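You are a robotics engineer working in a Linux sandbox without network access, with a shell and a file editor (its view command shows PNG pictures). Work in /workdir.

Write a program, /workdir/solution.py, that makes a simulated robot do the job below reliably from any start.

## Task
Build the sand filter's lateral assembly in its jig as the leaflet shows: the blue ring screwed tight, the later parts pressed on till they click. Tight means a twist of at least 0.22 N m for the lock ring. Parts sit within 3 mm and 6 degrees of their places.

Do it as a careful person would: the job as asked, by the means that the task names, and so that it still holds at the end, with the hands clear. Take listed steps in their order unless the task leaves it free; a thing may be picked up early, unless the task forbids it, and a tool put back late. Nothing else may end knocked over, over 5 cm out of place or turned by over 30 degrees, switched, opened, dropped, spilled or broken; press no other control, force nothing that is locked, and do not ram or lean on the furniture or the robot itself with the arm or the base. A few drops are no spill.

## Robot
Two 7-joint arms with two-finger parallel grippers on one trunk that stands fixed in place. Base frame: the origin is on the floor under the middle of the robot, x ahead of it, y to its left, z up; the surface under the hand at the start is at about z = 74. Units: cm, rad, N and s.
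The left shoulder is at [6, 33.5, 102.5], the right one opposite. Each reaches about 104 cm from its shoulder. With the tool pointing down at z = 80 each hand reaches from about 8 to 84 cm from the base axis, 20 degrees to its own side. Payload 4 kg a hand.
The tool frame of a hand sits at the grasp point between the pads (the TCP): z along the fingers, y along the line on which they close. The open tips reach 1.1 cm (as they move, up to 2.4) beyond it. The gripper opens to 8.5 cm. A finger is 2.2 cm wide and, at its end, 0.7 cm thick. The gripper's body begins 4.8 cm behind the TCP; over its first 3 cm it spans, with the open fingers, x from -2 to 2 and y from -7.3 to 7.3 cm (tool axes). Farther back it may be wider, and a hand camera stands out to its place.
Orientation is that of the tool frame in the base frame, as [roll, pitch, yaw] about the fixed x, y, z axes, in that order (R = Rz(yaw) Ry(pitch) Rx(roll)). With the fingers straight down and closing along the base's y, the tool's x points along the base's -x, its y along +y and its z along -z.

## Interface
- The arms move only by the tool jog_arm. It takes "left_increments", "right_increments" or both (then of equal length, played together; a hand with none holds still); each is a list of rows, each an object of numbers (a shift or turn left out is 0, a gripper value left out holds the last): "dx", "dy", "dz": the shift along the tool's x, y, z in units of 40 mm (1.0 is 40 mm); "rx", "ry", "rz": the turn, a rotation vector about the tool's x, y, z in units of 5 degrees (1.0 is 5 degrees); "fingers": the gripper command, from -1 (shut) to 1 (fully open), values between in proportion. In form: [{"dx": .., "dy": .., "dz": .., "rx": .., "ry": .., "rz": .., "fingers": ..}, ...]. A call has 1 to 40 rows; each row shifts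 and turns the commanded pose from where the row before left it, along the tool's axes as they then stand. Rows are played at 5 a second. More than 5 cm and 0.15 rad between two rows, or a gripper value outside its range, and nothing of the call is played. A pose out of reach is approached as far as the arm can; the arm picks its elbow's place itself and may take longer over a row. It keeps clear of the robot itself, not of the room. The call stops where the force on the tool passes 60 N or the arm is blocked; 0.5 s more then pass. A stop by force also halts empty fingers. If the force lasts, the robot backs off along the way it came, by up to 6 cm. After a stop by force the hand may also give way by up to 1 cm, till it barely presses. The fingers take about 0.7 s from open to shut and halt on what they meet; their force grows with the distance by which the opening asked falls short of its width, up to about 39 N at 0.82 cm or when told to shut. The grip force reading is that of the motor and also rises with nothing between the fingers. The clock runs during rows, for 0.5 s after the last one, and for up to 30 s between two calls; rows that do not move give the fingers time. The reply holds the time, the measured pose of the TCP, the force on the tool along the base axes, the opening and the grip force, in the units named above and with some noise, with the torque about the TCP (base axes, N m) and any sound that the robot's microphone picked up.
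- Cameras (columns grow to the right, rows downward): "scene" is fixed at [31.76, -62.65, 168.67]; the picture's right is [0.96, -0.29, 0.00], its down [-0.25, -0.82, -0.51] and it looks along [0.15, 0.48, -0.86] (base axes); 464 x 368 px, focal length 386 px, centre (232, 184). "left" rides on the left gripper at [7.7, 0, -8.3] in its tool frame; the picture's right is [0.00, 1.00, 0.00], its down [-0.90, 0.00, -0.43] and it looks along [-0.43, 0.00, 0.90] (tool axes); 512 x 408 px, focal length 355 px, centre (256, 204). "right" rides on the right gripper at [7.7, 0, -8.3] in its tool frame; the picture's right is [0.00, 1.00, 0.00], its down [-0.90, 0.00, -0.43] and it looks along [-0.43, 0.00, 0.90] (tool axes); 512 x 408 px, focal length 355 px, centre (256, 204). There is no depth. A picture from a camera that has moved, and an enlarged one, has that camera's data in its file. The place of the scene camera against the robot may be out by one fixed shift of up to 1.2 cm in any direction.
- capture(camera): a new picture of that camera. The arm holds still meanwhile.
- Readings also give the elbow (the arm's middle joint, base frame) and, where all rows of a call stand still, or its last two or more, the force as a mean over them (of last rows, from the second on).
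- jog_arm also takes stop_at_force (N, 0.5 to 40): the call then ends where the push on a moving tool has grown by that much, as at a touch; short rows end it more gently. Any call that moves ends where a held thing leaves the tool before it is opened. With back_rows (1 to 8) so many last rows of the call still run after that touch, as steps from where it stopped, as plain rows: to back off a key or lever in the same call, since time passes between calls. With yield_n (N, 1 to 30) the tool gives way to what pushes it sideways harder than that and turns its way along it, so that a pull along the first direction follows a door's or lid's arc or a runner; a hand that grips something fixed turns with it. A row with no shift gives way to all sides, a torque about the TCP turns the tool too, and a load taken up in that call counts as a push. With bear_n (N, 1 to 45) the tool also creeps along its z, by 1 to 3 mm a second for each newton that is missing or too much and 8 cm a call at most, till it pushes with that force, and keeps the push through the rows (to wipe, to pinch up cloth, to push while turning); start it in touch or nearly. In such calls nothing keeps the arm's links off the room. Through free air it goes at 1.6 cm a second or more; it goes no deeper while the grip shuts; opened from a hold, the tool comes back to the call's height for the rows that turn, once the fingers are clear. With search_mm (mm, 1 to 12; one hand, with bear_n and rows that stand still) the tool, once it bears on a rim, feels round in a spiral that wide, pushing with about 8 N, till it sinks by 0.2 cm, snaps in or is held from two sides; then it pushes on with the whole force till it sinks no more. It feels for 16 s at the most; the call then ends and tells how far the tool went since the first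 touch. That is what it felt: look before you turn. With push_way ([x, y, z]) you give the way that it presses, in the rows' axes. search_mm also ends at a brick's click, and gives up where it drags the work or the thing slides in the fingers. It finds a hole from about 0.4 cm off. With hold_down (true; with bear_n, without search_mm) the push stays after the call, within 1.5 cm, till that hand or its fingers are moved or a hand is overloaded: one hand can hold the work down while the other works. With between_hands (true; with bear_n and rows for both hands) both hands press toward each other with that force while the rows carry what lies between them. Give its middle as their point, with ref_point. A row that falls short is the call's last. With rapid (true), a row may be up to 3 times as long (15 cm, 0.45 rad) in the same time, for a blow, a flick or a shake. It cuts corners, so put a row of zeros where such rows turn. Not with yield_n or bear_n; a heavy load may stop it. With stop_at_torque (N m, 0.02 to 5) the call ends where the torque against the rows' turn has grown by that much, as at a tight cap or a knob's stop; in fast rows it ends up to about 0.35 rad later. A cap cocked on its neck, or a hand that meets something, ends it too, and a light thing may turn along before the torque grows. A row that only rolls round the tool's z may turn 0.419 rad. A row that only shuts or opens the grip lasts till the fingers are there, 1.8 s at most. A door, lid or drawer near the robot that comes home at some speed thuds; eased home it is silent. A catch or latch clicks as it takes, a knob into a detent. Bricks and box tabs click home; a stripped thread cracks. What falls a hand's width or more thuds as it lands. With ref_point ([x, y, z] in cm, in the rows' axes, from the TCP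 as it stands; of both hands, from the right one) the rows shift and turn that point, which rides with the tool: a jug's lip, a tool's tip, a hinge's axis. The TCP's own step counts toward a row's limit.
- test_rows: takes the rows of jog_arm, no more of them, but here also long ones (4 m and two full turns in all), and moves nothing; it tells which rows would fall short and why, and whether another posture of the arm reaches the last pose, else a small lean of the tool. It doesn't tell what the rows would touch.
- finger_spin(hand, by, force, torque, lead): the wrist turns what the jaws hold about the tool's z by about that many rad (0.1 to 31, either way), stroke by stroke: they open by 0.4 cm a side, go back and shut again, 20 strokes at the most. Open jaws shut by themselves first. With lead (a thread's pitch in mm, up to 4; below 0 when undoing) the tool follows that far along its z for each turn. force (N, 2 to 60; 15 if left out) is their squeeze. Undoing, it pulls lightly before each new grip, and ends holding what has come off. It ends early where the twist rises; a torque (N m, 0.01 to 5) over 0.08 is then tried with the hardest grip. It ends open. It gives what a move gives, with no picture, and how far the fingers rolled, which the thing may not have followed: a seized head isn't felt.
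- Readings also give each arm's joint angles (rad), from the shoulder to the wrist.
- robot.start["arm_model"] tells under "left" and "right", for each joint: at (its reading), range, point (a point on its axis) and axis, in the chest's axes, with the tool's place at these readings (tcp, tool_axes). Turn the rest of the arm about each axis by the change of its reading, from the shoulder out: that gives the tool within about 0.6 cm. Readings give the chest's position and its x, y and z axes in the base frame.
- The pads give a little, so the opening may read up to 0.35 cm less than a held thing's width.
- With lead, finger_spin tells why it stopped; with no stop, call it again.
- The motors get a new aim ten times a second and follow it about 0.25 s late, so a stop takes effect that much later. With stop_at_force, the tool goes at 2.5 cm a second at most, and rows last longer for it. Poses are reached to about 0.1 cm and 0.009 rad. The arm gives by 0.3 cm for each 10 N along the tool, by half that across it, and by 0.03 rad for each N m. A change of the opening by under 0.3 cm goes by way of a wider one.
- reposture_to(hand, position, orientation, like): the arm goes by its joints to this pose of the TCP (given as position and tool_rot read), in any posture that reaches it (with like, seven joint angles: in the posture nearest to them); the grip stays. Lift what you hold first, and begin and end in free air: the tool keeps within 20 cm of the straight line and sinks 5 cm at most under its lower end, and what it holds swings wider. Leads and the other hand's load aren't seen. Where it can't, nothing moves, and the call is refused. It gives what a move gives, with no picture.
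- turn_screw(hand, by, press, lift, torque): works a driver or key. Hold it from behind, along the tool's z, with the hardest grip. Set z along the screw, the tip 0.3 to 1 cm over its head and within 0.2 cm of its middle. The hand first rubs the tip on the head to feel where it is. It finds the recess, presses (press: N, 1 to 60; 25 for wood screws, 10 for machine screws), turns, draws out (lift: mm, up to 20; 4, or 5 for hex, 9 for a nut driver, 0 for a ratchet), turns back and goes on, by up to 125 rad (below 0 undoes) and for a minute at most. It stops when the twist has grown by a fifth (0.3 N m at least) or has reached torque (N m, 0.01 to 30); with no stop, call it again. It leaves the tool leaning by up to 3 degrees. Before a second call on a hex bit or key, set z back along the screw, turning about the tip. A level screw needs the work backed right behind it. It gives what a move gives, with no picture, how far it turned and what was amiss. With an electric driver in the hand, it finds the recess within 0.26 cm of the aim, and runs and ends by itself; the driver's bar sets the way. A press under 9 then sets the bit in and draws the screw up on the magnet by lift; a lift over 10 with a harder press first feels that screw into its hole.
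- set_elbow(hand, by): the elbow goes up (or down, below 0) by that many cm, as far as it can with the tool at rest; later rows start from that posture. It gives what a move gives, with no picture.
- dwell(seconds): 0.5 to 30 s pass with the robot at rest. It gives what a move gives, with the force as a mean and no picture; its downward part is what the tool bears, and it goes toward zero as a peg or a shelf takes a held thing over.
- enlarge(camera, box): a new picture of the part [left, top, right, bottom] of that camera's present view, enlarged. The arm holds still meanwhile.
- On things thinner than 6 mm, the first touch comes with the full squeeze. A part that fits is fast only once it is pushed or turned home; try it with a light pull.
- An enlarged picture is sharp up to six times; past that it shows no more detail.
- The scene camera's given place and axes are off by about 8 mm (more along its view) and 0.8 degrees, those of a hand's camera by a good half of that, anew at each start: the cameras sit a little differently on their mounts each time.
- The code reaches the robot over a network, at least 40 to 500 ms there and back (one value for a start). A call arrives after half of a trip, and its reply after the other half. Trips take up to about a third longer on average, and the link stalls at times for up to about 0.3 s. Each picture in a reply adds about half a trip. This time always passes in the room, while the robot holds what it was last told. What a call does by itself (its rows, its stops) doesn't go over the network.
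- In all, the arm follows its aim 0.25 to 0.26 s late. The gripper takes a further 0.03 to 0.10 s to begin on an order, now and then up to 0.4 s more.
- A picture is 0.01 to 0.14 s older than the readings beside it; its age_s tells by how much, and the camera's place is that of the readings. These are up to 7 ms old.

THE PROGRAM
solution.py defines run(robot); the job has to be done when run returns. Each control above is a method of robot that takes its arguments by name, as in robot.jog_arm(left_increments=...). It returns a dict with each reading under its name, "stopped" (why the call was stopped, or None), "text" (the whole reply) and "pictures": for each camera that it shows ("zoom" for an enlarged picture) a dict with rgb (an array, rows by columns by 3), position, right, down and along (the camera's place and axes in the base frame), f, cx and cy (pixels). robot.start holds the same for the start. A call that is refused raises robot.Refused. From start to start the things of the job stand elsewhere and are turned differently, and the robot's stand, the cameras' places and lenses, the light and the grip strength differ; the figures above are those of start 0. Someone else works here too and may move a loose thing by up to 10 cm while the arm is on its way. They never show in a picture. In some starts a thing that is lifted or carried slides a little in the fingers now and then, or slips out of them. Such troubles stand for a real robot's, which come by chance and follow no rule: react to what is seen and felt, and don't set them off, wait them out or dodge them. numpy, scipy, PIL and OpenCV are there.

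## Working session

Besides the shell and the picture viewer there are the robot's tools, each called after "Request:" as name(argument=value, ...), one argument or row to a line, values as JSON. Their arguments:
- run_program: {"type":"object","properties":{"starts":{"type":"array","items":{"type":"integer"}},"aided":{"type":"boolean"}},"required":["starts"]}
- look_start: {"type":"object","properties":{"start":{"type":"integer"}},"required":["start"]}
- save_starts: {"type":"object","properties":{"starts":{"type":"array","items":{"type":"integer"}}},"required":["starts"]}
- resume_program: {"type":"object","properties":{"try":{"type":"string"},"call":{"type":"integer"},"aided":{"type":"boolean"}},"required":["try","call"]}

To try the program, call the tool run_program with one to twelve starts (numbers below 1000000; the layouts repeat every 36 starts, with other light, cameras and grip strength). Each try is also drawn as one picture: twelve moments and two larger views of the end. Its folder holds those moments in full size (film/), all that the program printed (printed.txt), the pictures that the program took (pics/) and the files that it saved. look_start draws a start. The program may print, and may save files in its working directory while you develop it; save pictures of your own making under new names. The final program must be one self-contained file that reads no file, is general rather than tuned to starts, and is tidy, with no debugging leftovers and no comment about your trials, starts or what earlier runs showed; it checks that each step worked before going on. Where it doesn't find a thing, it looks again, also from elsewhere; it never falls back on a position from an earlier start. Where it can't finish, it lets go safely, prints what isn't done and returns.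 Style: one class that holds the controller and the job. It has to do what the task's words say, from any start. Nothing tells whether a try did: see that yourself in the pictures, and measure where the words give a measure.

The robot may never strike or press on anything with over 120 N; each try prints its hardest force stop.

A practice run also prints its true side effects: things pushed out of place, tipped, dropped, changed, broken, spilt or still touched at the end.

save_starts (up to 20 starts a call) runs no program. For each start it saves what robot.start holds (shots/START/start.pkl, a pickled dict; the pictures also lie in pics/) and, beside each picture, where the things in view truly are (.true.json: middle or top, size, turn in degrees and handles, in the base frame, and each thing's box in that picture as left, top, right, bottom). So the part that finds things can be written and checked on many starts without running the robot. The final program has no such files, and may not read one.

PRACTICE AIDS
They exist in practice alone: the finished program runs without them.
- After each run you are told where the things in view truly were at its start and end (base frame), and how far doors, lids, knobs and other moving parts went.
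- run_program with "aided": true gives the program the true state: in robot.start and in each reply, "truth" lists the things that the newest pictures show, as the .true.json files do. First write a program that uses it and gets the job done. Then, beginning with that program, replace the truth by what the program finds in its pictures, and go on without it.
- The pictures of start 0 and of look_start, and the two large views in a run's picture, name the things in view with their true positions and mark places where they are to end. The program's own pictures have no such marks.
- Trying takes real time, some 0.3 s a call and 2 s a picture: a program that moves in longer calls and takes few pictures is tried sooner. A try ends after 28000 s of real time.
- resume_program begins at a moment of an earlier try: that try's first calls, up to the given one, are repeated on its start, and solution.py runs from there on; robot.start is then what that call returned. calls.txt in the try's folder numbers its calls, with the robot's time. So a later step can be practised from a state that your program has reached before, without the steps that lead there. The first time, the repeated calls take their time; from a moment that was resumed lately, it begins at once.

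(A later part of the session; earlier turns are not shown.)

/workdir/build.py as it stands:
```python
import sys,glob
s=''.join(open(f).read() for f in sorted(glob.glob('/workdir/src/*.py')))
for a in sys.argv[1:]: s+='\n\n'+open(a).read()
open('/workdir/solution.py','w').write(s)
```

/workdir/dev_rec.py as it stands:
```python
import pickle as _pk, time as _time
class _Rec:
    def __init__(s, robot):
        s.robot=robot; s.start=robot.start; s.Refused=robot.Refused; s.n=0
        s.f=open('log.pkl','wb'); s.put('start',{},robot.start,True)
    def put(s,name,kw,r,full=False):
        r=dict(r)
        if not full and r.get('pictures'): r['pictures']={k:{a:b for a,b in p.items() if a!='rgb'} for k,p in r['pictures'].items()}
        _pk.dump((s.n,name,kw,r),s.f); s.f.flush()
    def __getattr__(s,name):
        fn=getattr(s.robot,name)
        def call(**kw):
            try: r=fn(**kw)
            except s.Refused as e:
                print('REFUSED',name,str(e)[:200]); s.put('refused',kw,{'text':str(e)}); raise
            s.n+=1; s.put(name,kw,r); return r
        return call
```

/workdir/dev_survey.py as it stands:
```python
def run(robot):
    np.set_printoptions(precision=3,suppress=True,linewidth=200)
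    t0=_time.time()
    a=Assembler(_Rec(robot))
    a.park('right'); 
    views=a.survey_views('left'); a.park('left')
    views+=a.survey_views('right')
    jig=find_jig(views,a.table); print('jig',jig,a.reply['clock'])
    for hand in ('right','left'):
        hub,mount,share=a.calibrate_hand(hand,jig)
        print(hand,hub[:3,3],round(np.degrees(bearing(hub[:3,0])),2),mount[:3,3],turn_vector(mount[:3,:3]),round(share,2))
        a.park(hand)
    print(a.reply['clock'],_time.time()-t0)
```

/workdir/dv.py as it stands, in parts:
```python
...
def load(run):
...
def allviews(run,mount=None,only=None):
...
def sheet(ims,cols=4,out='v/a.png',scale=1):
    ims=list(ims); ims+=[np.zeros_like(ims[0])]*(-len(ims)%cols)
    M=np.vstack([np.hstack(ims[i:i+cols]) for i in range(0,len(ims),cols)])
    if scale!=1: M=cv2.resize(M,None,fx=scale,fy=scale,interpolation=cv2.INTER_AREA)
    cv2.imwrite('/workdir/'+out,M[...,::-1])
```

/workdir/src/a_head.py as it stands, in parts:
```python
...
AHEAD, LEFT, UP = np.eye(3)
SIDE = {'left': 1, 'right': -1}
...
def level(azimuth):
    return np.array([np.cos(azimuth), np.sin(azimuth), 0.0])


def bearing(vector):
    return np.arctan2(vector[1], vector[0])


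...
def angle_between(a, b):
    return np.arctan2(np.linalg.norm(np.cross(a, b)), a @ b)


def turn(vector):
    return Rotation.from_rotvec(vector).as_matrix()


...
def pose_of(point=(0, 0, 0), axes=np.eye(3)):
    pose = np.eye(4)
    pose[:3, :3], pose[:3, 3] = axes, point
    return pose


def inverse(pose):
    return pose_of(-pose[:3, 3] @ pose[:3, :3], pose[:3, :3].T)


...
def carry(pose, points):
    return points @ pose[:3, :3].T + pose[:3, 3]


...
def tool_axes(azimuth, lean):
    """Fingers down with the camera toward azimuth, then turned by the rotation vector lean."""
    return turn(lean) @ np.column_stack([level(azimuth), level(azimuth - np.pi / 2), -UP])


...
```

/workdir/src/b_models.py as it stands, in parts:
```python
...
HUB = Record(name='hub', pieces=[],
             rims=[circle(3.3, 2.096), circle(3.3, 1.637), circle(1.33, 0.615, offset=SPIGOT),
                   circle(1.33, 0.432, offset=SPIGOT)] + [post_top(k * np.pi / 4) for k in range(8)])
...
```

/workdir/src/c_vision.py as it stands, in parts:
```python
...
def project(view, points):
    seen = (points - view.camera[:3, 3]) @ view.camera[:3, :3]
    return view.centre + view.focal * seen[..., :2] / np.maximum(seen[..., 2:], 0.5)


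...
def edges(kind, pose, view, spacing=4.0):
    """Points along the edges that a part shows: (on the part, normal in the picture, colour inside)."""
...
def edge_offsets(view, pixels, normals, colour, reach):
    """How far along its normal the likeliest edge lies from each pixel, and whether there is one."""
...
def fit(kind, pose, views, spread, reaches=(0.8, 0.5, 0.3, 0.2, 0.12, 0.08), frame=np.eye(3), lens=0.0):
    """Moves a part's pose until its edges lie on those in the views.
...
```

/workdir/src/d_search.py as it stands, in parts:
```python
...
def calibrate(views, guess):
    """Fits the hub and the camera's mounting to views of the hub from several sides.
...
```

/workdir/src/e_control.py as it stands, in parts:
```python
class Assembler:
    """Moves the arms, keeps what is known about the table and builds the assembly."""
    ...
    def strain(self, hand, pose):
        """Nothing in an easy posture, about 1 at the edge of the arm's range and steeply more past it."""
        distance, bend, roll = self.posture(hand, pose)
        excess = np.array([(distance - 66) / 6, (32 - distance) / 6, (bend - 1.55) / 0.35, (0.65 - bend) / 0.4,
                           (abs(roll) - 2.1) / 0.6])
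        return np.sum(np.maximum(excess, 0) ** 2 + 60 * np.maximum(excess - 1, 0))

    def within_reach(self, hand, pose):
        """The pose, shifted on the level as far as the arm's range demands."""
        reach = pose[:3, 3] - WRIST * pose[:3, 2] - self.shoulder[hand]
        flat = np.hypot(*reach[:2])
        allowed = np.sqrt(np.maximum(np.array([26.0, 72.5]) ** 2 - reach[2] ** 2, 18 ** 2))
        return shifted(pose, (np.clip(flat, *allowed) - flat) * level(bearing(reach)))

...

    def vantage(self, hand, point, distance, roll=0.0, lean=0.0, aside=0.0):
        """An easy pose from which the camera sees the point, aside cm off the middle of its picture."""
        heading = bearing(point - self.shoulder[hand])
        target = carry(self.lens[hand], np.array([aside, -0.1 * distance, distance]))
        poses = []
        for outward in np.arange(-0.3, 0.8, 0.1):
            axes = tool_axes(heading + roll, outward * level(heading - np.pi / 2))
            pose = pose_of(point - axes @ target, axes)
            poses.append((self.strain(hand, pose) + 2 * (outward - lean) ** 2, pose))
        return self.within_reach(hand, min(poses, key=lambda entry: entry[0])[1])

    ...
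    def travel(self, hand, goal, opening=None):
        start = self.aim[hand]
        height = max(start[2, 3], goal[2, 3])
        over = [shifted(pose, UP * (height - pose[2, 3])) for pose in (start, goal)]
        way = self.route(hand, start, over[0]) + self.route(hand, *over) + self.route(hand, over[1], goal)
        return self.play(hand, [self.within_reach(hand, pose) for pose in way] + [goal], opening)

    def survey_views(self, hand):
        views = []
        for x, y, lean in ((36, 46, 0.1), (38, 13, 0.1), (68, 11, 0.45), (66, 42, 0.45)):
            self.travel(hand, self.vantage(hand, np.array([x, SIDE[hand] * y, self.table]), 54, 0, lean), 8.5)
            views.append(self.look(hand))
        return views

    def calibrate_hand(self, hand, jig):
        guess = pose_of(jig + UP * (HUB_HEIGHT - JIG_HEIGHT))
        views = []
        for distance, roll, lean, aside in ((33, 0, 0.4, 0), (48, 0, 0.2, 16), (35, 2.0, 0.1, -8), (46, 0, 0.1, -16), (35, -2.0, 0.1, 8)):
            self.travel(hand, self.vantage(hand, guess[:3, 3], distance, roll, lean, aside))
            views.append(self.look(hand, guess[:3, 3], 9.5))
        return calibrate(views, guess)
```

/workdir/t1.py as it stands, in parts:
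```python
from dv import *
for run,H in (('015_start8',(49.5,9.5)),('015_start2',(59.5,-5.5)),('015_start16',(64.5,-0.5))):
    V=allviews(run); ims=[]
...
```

View /workdir/v/a.png

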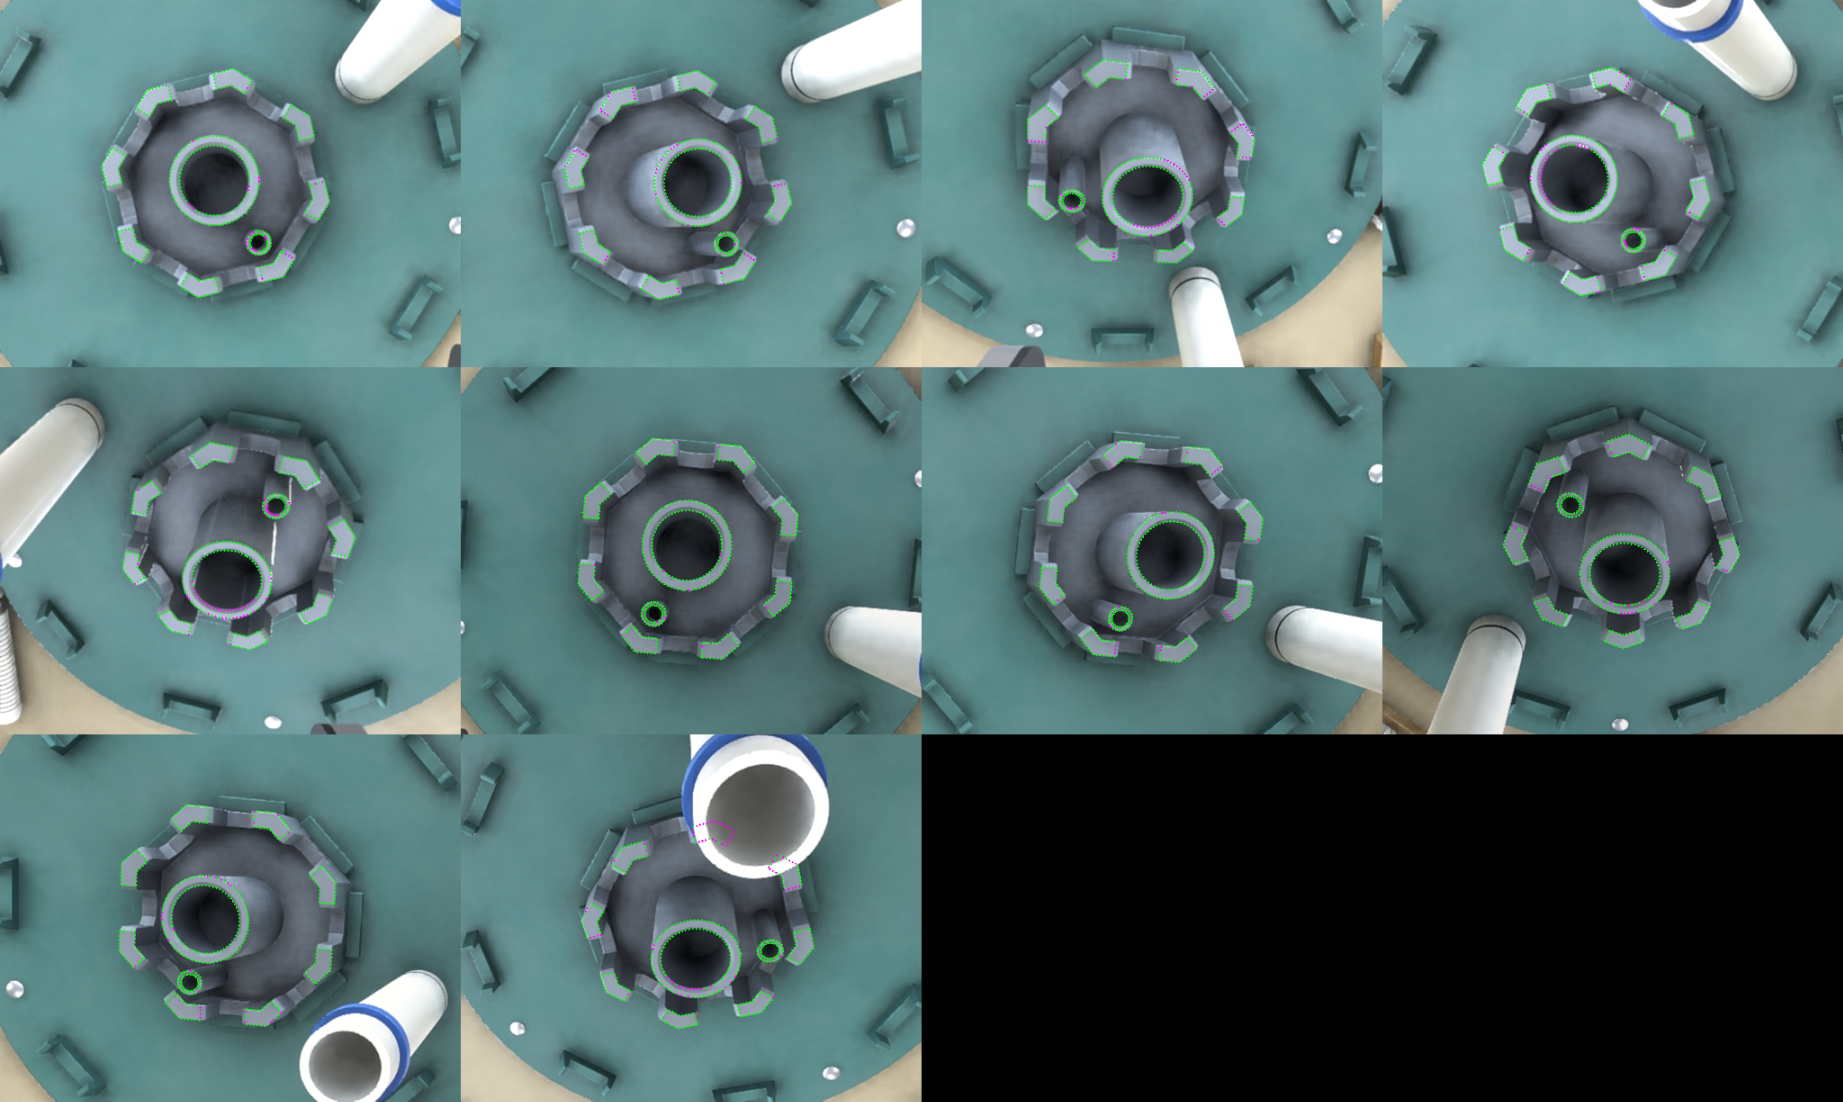

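```bash
cd /workdir && cat > t2.py <<'E'
from dv import *
for run in ('015_start8','015_start2','015_start16'):
    d,L=load(run); o={}
    for n,name,kw,r in L:
        t=r.get('truth') or []
        if isinstance(t,dict): t=t.get('things',t)
        for x in t: o[x['name']]=x
    print(run); 
    for k,x in o.items():
        if not any(q in k for q in ('slotted','cover','ring','pipe','bleed','cup','shield')) : print('   ',{a:b for a,b in x.items() if a!='box'})
class R: start=pickle.load(open('/workdir/shots/0/start.pkl','rb'))
a=Assembler(R)
def cov(tools,H,hand):
    J=[]
    pts=carry(pose_of(H),np.vstack([r[::6] for r in HUB.rims]))
    for T in tools:
        def f(x):
            C=T@a.lens[hand]@pose_of(x[3:6],turn(x[6:9])); s=carry(inverse(C),pts+x[:3]); return s[:,:2]/s[:,2:]*s[:,2].mean()
        j=np.array([(f(e*1e-5)-f(e*0))/1e-5 for e in np.eye(9)])
        m=j.mean(1); J.append(m.T/0.012); J.append(((j-m[:,None]).reshape(9,-1).T)/0.012/np.sqrt(len(pts))*1.5)
    J=np.vstack(J); C=np.linalg.inv(J.T@J+np.diag(np.repeat([3,.5,.01],3)**-2.)); return np.sqrt(np.diag(C))
H=np.array([49.5,9.5,78.5]); h='right'
print(cov([a.vantage(h,H,*v) for v in ((33, 0, 0.4, 0), (48, 0, 0.2, 16), (35, 2.0, 0.1, -8), (46, 0, 0.1, -16), (35, -2.0, 0.1, 8))],H,h))
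E
python3 t2.py
```

```text
015_start8
    {'name': 'lateral board', 'centre': [46.8, -16.8, 74.6], 'size': [12.4, 19.4, 1.3], 'yaw': -90.0, 'tilt': 0, 'foot_top_z': [74.0, 75.3]}
    {'name': 'filter hub', 'centre': [49.5, 9.5, 78.5], 'size': [11.9, 11.9, 6.6], 'yaw': -90.0, 'tilt': 0, 'foot_top_z': [75.2, 81.8]}
    {'name': 'leaflet', 'centre': [84.6, 16.8, 87.3], 'size': [42.0, 19.3, 26.5], 'yaw': -96.0, 'tilt': 0, 'foot_top_z': [74.0, 100.5]}
    {'name': 'sample tube', 'centre': [45.5, 65.0, 77.8], 'size': [2.5, 2.5, 7.6], 'yaw': -90.0, 'tilt': 0, 'foot_top_z': [74.0, 81.6]}
    {'name': 'stirrer', 'centre': [54.5, 68.5, 79.2], 'size': [1.4, 1.4, 9.2], 'yaw': -90.0, 'tilt': 0, 'foot_top_z': [74.6, 83.8]}
    {'name': 'pink washcloth', 'centre': [50.9, -57.3, 75.8], 'corners': [[42.9, -56.3, 74.4], [43.9, -66.3, 77.0], [57.3, -63.2, 74.4], [57.3, -50.5, 75.2]], 'top_z': 78.9}
015_start2
    {'name': 'filter hub', 'centre': [59.5, -5.5, 78.5], 'size': [11.9, 11.9, 6.6], 'yaw': -90.0, 'tilt': 0, 'foot_top_z': [75.2, 81.8]}
    {'name': 'lateral board', 'centre': [52.8, 19.7, 74.6], 'size': [12.4, 19.4, 1.3], 'yaw': -85.0, 'tilt': 0, 'foot_top_z': [74.0, 75.3]}
    {'name': 'teal stopper', 'centre': [47.5, 51.0, 75.1], 'size': [2.6, 2.6, 2.2], 'yaw': -90.0, 'tilt': 0, 'foot_top_z': [74.0, 76.2]}
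    {'name': 'stirrer', 'centre': [64.5, 53.5, 79.2], 'size': [1.4, 1.4, 9.2], 'yaw': -90.0, 'tilt': 0, 'foot_top_z': [74.6, 83.8]}
    {'name': 'red stopper', 'centre': [47.5, 57.5, 75.1], 'size': [2.4, 2.4, 2.2], 'yaw': -90.0, 'tilt': 0, 'foot_top_z': [74.0, 76.2]}
015_start16
    {'name': 'lateral board', 'centre': [58.1, 27.0, 74.6], 'size': [12.4, 19.4, 1.3], 'yaw': -88.0, 'tilt': 0, 'foot_top_z': [74.0, 75.3]}
    {'name': 'filter hub', 'centre': [64.5, -0.5, 78.5], 'size': [11.9, 11.9, 6.6], 'yaw': -90.0, 'tilt': 0, 'foot_top_z': [75.2, 81.8]}
    {'name': 'stirrer', 'centre': [69.5, 58.5, 79.2], 'size': [1.4, 1.4, 9.2], 'yaw': -90.0, 'tilt': 0, 'foot_top_z': [74.6, 83.8]}
    {'name': 'teal stopper', 'centre': [52.5, 56.0, 75.1], 'size': [2.6, 2.6, 2.2], 'yaw': -90.0, 'tilt': 0, 'foot_top_z': [74.0, 76.2]}
[0.018 0.019 0.092 0.033 0.049 0.299 0.001 0.001 0.   ]
```

```bash
cd /workdir && cat > t3.py <<'E'
from dv import *
def obs(vs,hub):
    O=[]
    for v in vs:
        p,s=fit(HUB,hub,[v],np.array([.5,.5,.5,1e-5,1e-5,.1]),reaches=(.12,.08,.08)); P=[];N=[];U=[]
        for pts,n,c in edges(HUB,p,v):
            px=project(v,carry(p,pts)); off,ok=edge_offsets(v,px,n,c,2.0); ok&=abs(off)<1.2
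            P.append(pts[ok]);N.append(n[ok]);U.append((px+off[:,None]*n)[ok])
        O.append((np.vstack(P),np.vstack(N),np.vstack(U)))
    return O
for run,H in (('015_start8',(49.5,9.5)),('015_start2',(59.5,-5.5)),('015_start16',(64.5,-0.5))):
    V=allviews(run)
    for h in SIDE:
        vs=[v for v in V if v.zoom and v.hand==h]; C=[v.camera.copy() for v in vs]
        hub,m,s=calibrate(vs,pose_of([*H,78.5])); O=obs(vs,hub)
        def res(x,sp):
            out=[]; P=pose_of(np.array([*H,78.5])+x[:3],turn(UP*(np.pi+x[3])))
            for v,c,(p,n,u) in zip(vs,C,O):
                s=carry(inverse(c@pose_of(x[4:7],turn(x[7:10]))),carry(P,p)); q=s[:,:2]/s[:,2:]
                q=q*(1+x[10]+x[11]*(q**2).sum(1,keepdims=True))
                out.append(((v.centre+v.focal*q-u)*n).sum(1)*s[:,2]/v.focal/0.015)
            return np.concatenate(out+[x/sp])
        for nm,sp in (('free',[3,3,3,1,1,1,1,.1,.1,.1,1e-7,1e-7]),('truth',[1e-4,1e-4,1e-4,1,1,1,1,.1,.1,.1,1e-7,1e-7]),('focal',[3,3,3,1,1,1,1,.1,.1,.1,1,1e-7]),('f+k',[3,3,3,1,1,1,1,.1,.1,.1,1,1]),('tr+f+k',[1e-4,1e-4,1e-4,1,1,1,1,.1,.1,.1,1,1])):
            r=least_squares(res,np.zeros(12),args=(np.array(sp),),x_scale=np.minimum(sp,.1)); print(run,h,nm.ljust(6),r.x[:3],r.x[4:7],r.x[7:10],r.x[10:].round(4),'rms',(np.sqrt(np.mean(r.fun**2))*.015).round(4))
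E
python3 t3.py
```

```text
015_start8 left free   [-0.103  0.095  0.022] [-0.148 -0.247 -0.938] [-0.003  0.003 -0.005] [-0. -0.] rms 0.0232
015_start8 left truth  [-0.002  0.002 -0.001] [-0.187 -0.043 -0.779] [ 0.005  0.004 -0.005] [-0. -0.] rms 0.074
015_start8 left focal  [-0.1    0.094  0.014] [-0.147 -0.248 -0.898] [-0.003  0.003 -0.005] [-0.001 -0.   ] rms 0.0232
015_start8 left f+k    [-0.1    0.094  0.014] [-0.147 -0.249 -0.9  ] [-0.003  0.003 -0.005] [-0.001 -0.   ] rms 0.0232
015_start8 left tr+f+k [-0.001  0.002 -0.   ] [-0.15  -0.138  0.474] [ 0.002  0.003 -0.005] [-0.032  0.012] rms 0.0632
015_start8 right free   [-0.091  0.029  0.003] [0.077 0.156 0.465] [-0.005 -0.006  0.003] [-0. -0.] rms 0.0218
015_start8 right truth  [-0.002  0.001 -0.   ] [-0.004  0.203  0.524] [-0.003 -0.003  0.001] [-0. -0.] rms 0.0545
015_start8 right focal  [-0.077  0.045 -0.056] [0.08  0.124 0.682] [-0.005 -0.006  0.003] [-0.004  0.   ] rms 0.0215
015_start8 right f+k    [-0.078  0.043 -0.049] [0.081 0.128 0.69 ] [-0.005 -0.006  0.003] [-0.005  0.003] rms 0.0215
015_start8 right tr+f+k [-0.002  0.001 -0.   ] [0.007 0.152 1.06 ] [-0.004 -0.003  0.001] [-0.015  0.006] rms 0.0518
015_start2 left free   [ 0.132 -0.058 -0.257] [0.186 0.281 0.132] [-0.     0.003 -0.006] [-0. -0.] rms 0.0241
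015_start2 left truth  [ 0.001 -0.     0.   ] [ 0.161  0.336 -0.184] [-0.002  0.004 -0.006] [0. 0.] rms 0.0388
015_start2 left focal  [ 0.155 -0.074 -0.328] [0.187 0.241 0.286] [-0.     0.003 -0.006] [-0.002 -0.   ] rms 0.024
015_start2 left f+k    [ 0.155 -0.075 -0.33 ] [0.187 0.24  0.287] [-0.     0.003 -0.006] [-0.002 -0.   ] rms 0.024
015_start2 left tr+f+k [0.001 0.    0.   ] [ 0.154  0.375 -0.565] [-0.001  0.004 -0.006] [ 0.01  -0.001] rms 0.0367
015_start2 right free   [ 0.039  0.004 -0.05 ] [-0.1    0.125 -0.073] [ 0.007 -0.005 -0.005] [-0. -0.] rms 0.0221
015_start2 right truth  [ 0.001 -0.     0.   ] [-0.09   0.106 -0.149] [ 0.006 -0.005 -0.005] [0. 0.] rms 0.0261
015_start2 right focal  [ 0.043  0.006 -0.062] [-0.1    0.12  -0.032] [ 0.007 -0.005 -0.005] [-0.001 -0.   ] rms 0.0221
015_start2 right f+k    [ 0.043  0.006 -0.064] [-0.1    0.119 -0.038] [ 0.007 -0.005 -0.005] [-0.    -0.001] rms 0.0221
015_start2 right tr+f+k [ 0.001 -0.     0.   ] [-0.091  0.125 -0.351] [ 0.006 -0.005 -0.005] [ 0.005 -0.002] rms 0.0254
015_start16 left free   [-0.081  0.084  0.018] [-0.315  0.031 -0.889] [-0.    -0.003  0.006] [-0. -0.] rms 0.0228
015_start16 left truth  [-0.002  0.002 -0.001] [-0.353  0.179 -0.752] [ 0.005 -0.001  0.005] [-0. -0.] rms 0.0607
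015_start16 left focal  [-0.072  0.079 -0.008] [-0.314  0.016 -0.829] [-0.    -0.003  0.006] [-0.001 -0.   ] rms 0.0227
015_start16 left f+k    [-0.068  0.077 -0.022] [-0.314  0.008 -0.831] [-0.    -0.003  0.006] [ 0.    -0.003] rms 0.0227
015_start16 left tr+f+k [-0.001  0.001 -0.001] [-0.319  0.087  0.133] [ 0.003 -0.002  0.005] [-0.022  0.005] rms 0.0542
015_start16 right free   [ 0.046  0.112 -0.218] [-0.006  0.215  0.819] [ 0.001 -0.002 -0.006] [-0. -0.] rms 0.0199
015_start16 right truth  [-0.001  0.002  0.   ] [-0.069  0.291  0.586] [ 0.     0.    -0.007] [0. 0.] rms 0.0447
015_start16 right focal  [ 0.093  0.138 -0.355] [-0.005  0.136  1.139] [ 0.    -0.002 -0.006] [-0.004  0.   ] rms 0.0194
015_start16 right f+k    [ 0.092  0.138 -0.352] [-0.005  0.138  1.139] [ 0.    -0.002 -0.006] [-0.005  0.001] rms 0.0194
015_start16 right tr+f+k [-0.001  0.002  0.   ] [-0.068  0.294  0.6  ] [ 0.     0.    -0.007] [-0.001  0.004] rms 0.0446
```

```bash
cd /workdir && cat > t2.py <<'E'
from dv import *
class R: start=pickle.load(open('/workdir/shots/0/start.pkl','rb'))
a=Assembler(R)
def vant(hand,point,distance,roll,lean,sway,aside):
        self=a
        heading = bearing(point - self.shoulder[hand])
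        target = carry(self.lens[hand], np.array([aside, -0.1 * distance, distance]))
        poses = []
        for outward in np.arange(-0.3, 0.85, 0.1):
            axes = tool_axes(heading + roll, outward * level(heading - np.pi / 2)+sway*level(heading))
            pose = pose_of(point - axes @ target, axes)
            poses.append((self.strain(hand, pose) + 2 * (outward - lean) ** 2, pose))
        return self.within_reach(hand, min(poses, key=lambda entry: entry[0])[1])
def cov(tools,H,hand):
    J=[]
    pts=carry(pose_of(H),np.vstack([r[::6] for r in HUB.rims]))
    for T in tools:
        def f(x):
            C=T@a.lens[hand]@pose_of(x[3:6],turn(x[6:9])); s=carry(inverse(C),pts+x[:3]); return s[:,:2]/s[:,2:]*s0
        s0=carry(inverse(T@a.lens[hand]),H)[2]
        j=np.array([(f(e*1e-5)-f(e*0))/1e-5 for e in np.eye(9)])
        m=j.mean(1); J.append(m.T/0.015); J.append(((j-m[:,None]).reshape(9,-1).T)/0.012/np.sqrt(len(pts))*1.5)
    J=np.vstack(J); C=np.linalg.inv(J.T@J+np.diag(np.repeat([3,.5,.01],3)**-2.)); return np.sqrt(np.diag(C))
h='right'
for S in (((33, 0, 0.4,0, 0), (48, 0, 0.2,0, 16), (35, 2.0, 0.1,0, -8), (46, 0, 0.1,0, -16), (35, -2.0, 0.1,0, 8)),
          ((36, -1.9, 0.2,-.45, 0), (50, -1.0, 0.2,0, 0), (36, 0, 0.7,0, 0), (50, 1, 0.2,0, 0), (36, 1.9, 0.2,.45, 0)),
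          ((36, -1.9, 0.2,.45, 0), (50, -1.0, 0.2,0, 0), (36, 0, 0.7,0, 0), (50, 1, 0.2,0, 0), (36, 1.9, 0.2,-.45, 0)),
          ((36, -1.9, 0.2,.45, 0), (48, -1.0, 0.1,0, 10), (38, 0, 0.7,0, 0),(34, 0, 0,0, 0), (48, 1, 0.1,0, -10), (36, 1.9, 0.2,-.45, 0)),
          ((36, -1.9, 0.2,.45, 0), (48, -1.0, 0.1,0, -10), (38, 0, 0.7,0, 0),(34, 0, 0,0, 0), (48, 1, 0.1,0, 10), (36, 1.9, 0.2,-.45, 0)),
          ((34, -2.1, 0.1,0, 0), (38, -1.3, 0.2,.55, 0), (50, 0, 0.2,0, 14),(38, 0, .7,0, -8), (38, 1.3, 0.2,-.55, 0), (34, 2.1, 0.1,0, 0)),
          ):
  print(S)
  for H in ([44.5,-5.5,78.5],[64.5,-.5,78.5]):
    H=np.array(H); T=[vant(h,H,*v) for v in S]
    print('  ',cov(T,H,h),[round(a.strain(h,t),1) for t in T],[round(t[2,3]) for t in T],[round(np.degrees(angle_between((t@a.lens[h])[:3,3]-H,UP))) for t in T])
E
python3 t2.py | sed 's/np.float64//g'
```

```text
((33, 0, 0.4, 0, 0), (48, 0, 0.2, 0, 16), (35, 2.0, 0.1, 0, -8), (46, 0, 0.1, 0, -16), (35, -2.0, 0.1, 0, 8))
   [0.015 0.013 0.083 0.03  0.038 0.09  0.001 0.001 0.001] [(0.0), (0.0), (0.0), (0.0), (0.0)] [101, 117, 104, 115, 104] [3, 20, 23, 21, 23]
   [0.064 0.037 0.208 0.03  0.104 0.21  0.001 0.001 0.001] [(0.0), (0.0), (0.0), (0.0), (0.0)] [101, 116, 104, 114, 104] [3, 19, 26, 19, 26]
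((36, -1.9, 0.2, -0.45, 0), (50, -1.0, 0.2, 0, 0), (36, 0, 0.7, 0, 0), (50, 1, 0.2, 0, 0), (36, 1.9, 0.2, 0.45, 0))
   [0.01  0.009 0.071 0.035 0.067 0.089 0.002 0.001 0.001] [(0.2), (0.0), (0.0), (0.0), (0.2)] [104, 118, 103, 118, 104] [9, 17, 9, 17, 9]
   [0.015 0.01  0.049 0.035 0.044 0.069 0.001 0.001 0.001] [(0.2), (0.0), (0.0), (0.0), (0.2)] [103, 116, 103, 116, 103] [19, 20, 9, 20, 19]
((36, -1.9, 0.2, 0.45, 0), (50, -1.0, 0.2, 0, 0), (36, 0, 0.7, 0, 0), (50, 1, 0.2, 0, 0), (36, 1.9, 0.2, -0.45, 0))
   [0.009 0.009 0.025 0.036 0.041 0.049 0.001 0.001 0.001] [(0.0), (0.0), (0.0), (0.0), (0.0)] [99, 118, 103, 118, 99] [48, 17, 9, 17, 48]
   [0.01  0.009 0.025 0.035 0.042 0.049 0.001 0.001 0.001] [(0.0), (0.0), (0.0), (0.0), (0.0)] [99, 116, 103, 116, 99] [48, 20, 9, 20, 48]
((36, -1.9, 0.2, 0.45, 0), (48, -1.0, 0.1, 0, 10), (38, 0, 0.7, 0, 0), (34, 0, 0, 0, 0), (48, 1, 0.1, 0, -10), (36, 1.9, 0.2, -0.45, 0))
   [0.009 0.008 0.026 0.032 0.044 0.039 0.001 0.001 0.001] [(0.0), (0.0), (0.0), (0.0), (0.0), (0.0)] [99, 117, 105, 102, 117, 99] [48, 14, 9, 20, 14, 48]
   [0.01  0.009 0.024 0.032 0.044 0.035 0.001 0.001 0.001] [(0.0), (0.0), (0.0), (0.1), (0.0), (0.0)] [99, 117, 105, 103, 117, 99] [48, 12, 9, 8, 13, 48]
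((36, -1.9, 0.2, 0.45, 0), (48, -1.0, 0.1, 0, -10), (38, 0, 0.7, 0, 0), (34, 0, 0, 0, 0), (48, 1, 0.1, 0, 10), (36, 1.9, 0.2, -0.45, 0))
   [0.009 0.009 0.025 0.031 0.041 0.036 0.001 0.001 0.001] [(0.0), (0.0), (0.0), (0.0), (0.0), (0.0)] [99, 115, 105, 102, 115, 99] [48, 23, 9, 20, 24, 48]
   [0.01  0.009 0.025 0.03  0.04  0.038 0.001 0.001 0.001] [(0.0), (0.0), (0.0), (0.1), (0.0), (0.0)] [99, 114, 105, 103, 114, 99] [48, 25, 9, 8, 25, 48]
((34, -2.1, 0.1, 0, 0), (38, -1.3, 0.2, 0.55, 0), (50, 0, 0.2, 0, 14), (38, 0, 0.7, 0, -8), (38, 1.3, 0.2, -0.55, 0), (34, 2.1, 0.1, 0, 0))
   [0.008 0.008 0.019 0.038 0.047 0.036 0.001 0.001 0.001] [(0.0), (0.0), (0.0), (0.0), (0.0), (0.0)] [102, 99, 118, 104, 99, 102] [23, 51, 16, 19, 51, 23]
   [0.009 0.009 0.02  0.038 0.046 0.037 0.001 0.001 0.001] [(0.0), (0.0), (0.0), (0.1), (0.0), (0.0)] [101, 99, 118, 104, 99, 101] [27, 52, 16, 19, 52, 27]
```

```bash
cd /workdir && cat > t4.py <<'E'
from dv import *
V=[v for v in allviews(sys.argv[1]) if not v.zoom][:8]
sheet([V[i].rgb for i in (3,2,6,7,0,1,5,4)],4,scale=.95)
E
python3 t4.py 015_start8
```

```text
(no output)
```

View /workdir/v/a.png

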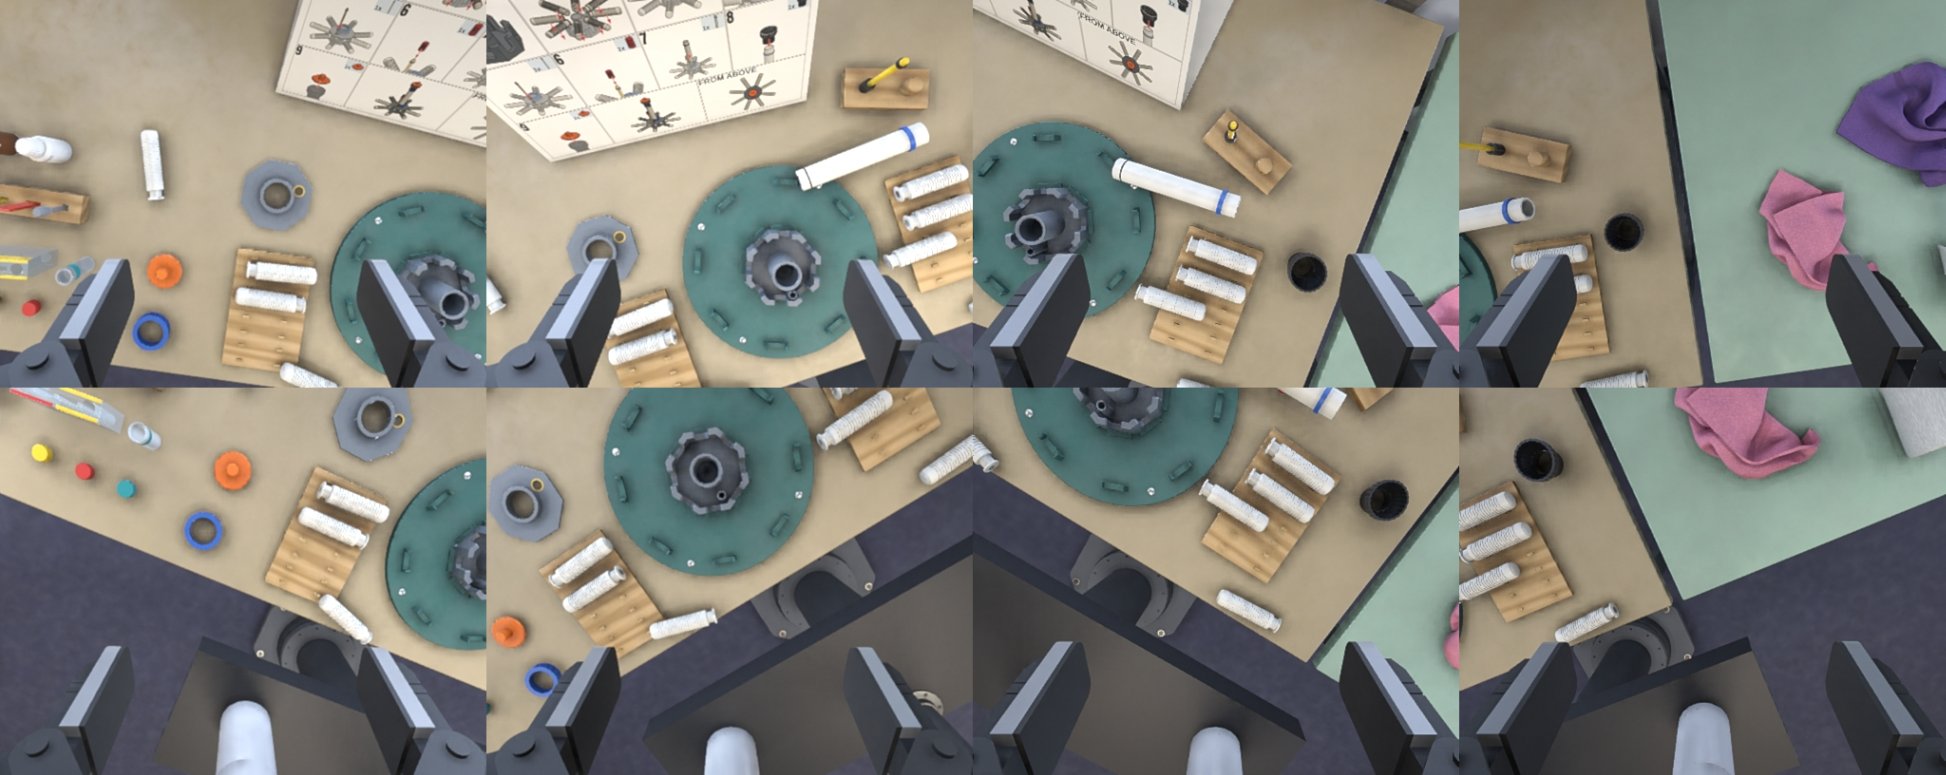

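```bash
cd /workdir && python3 - <<'E'
from dv import *
V=[v for v in allviews('015_start8') if not v.zoom][:8]
a=cv2.resize(V[1].rgb[20:140,400:512],None,fx=5,fy=5,interpolation=cv2.INTER_CUBIC)
b=cv2.resize(V[2].rgb[100:220,350:462],None,fx=5,fy=5,interpolation=cv2.INTER_CUBIC)
c=cv2.resize(V[6].rgb[130:250,170:282],None,fx=5,fy=5,interpolation=cv2.INTER_CUBIC)
sheet([a,b,c],3)
E
```

```text
(no output)
```

View /workdir/v/a.png

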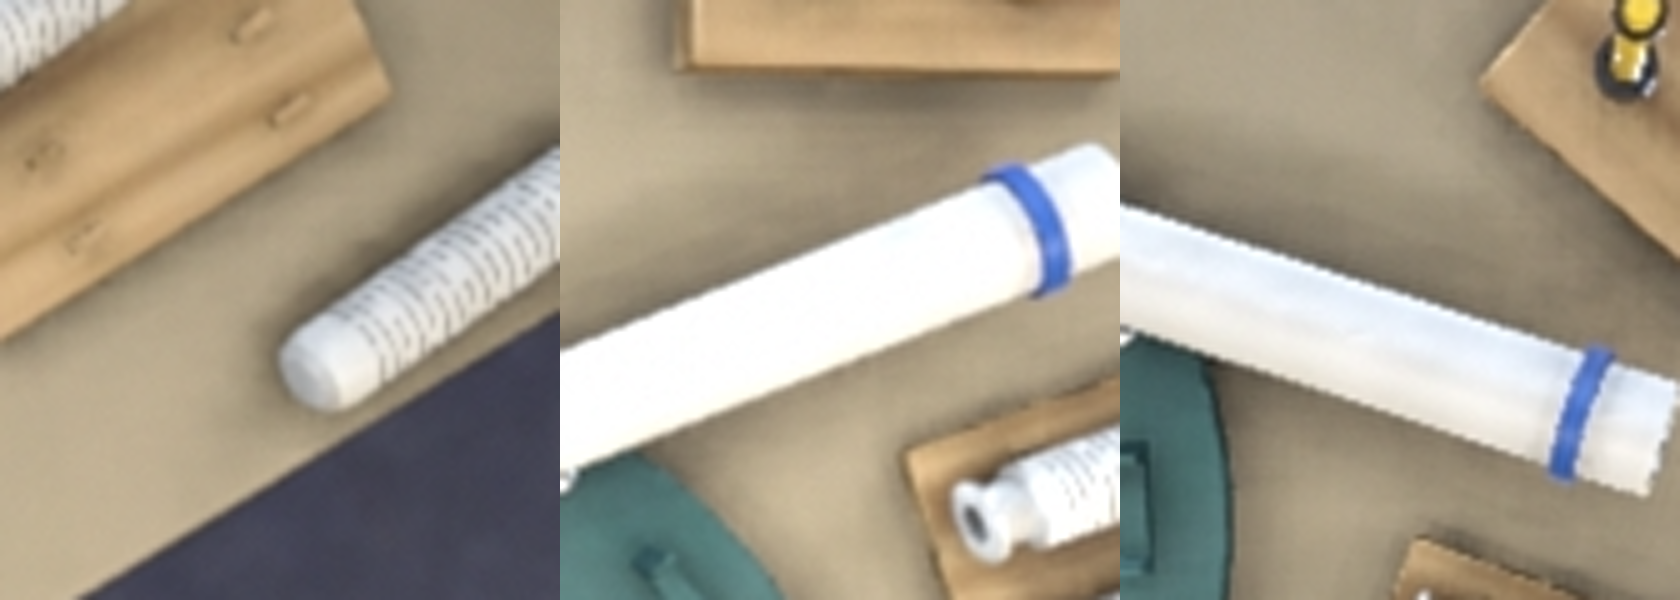

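```bash
cd /workdir && python3 - <<'E'
p='src/e_control.py'; s=open(p).read()
s=s.replace("def vantage(self, hand, point, distance, roll=0.0, lean=0.0, aside=0.0):","def vantage(self, hand, point, distance, roll=0.0, lean=0.0, sway=0.0, aside=0.0):")
s=s.replace("axes = tool_axes(heading + roll, outward * level(heading - np.pi / 2))","axes = tool_axes(heading + roll, outward * level(heading - np.pi / 2) + sway * level(heading))")
s=s.replace("((36, 46, 0.1), (38, 13, 0.1), (68, 11, 0.45), (66, 42, 0.45))","((45, 43, 0.15), (46, 13, 0.15), (71, 11, 0.45), (70, 40, 0.45))")
s=s.replace("""        for distance, roll, lean, aside in ((33, 0, 0.4, 0), (48, 0, 0.2, 16), (35, 2.0, 0.1, -8), (46, 0, 0.1, -16), (35, -2.0, 0.1, 8)):
            self.travel(hand, self.vantage(hand, guess[:3, 3], distance, roll, lean, aside))""","""        for sight in ((37, 0, 0.7, 0, 0), (48, -0.9, 0.1, 0, -10), (38, -1.9, 0.2, 0.4, 0), (34, 0, 0, 0, 0),
                      (38, 1.9, 0.2, -0.4, 0), (48, 0.9, 0.1, 0, 10)):
            self.travel(hand, self.vantage(hand, guess[:3, 3], *sight))""")
open(p,'w').write(s)
E
python3 build.py dev_rec.py dev_survey.py
```

```text
(no output)
```

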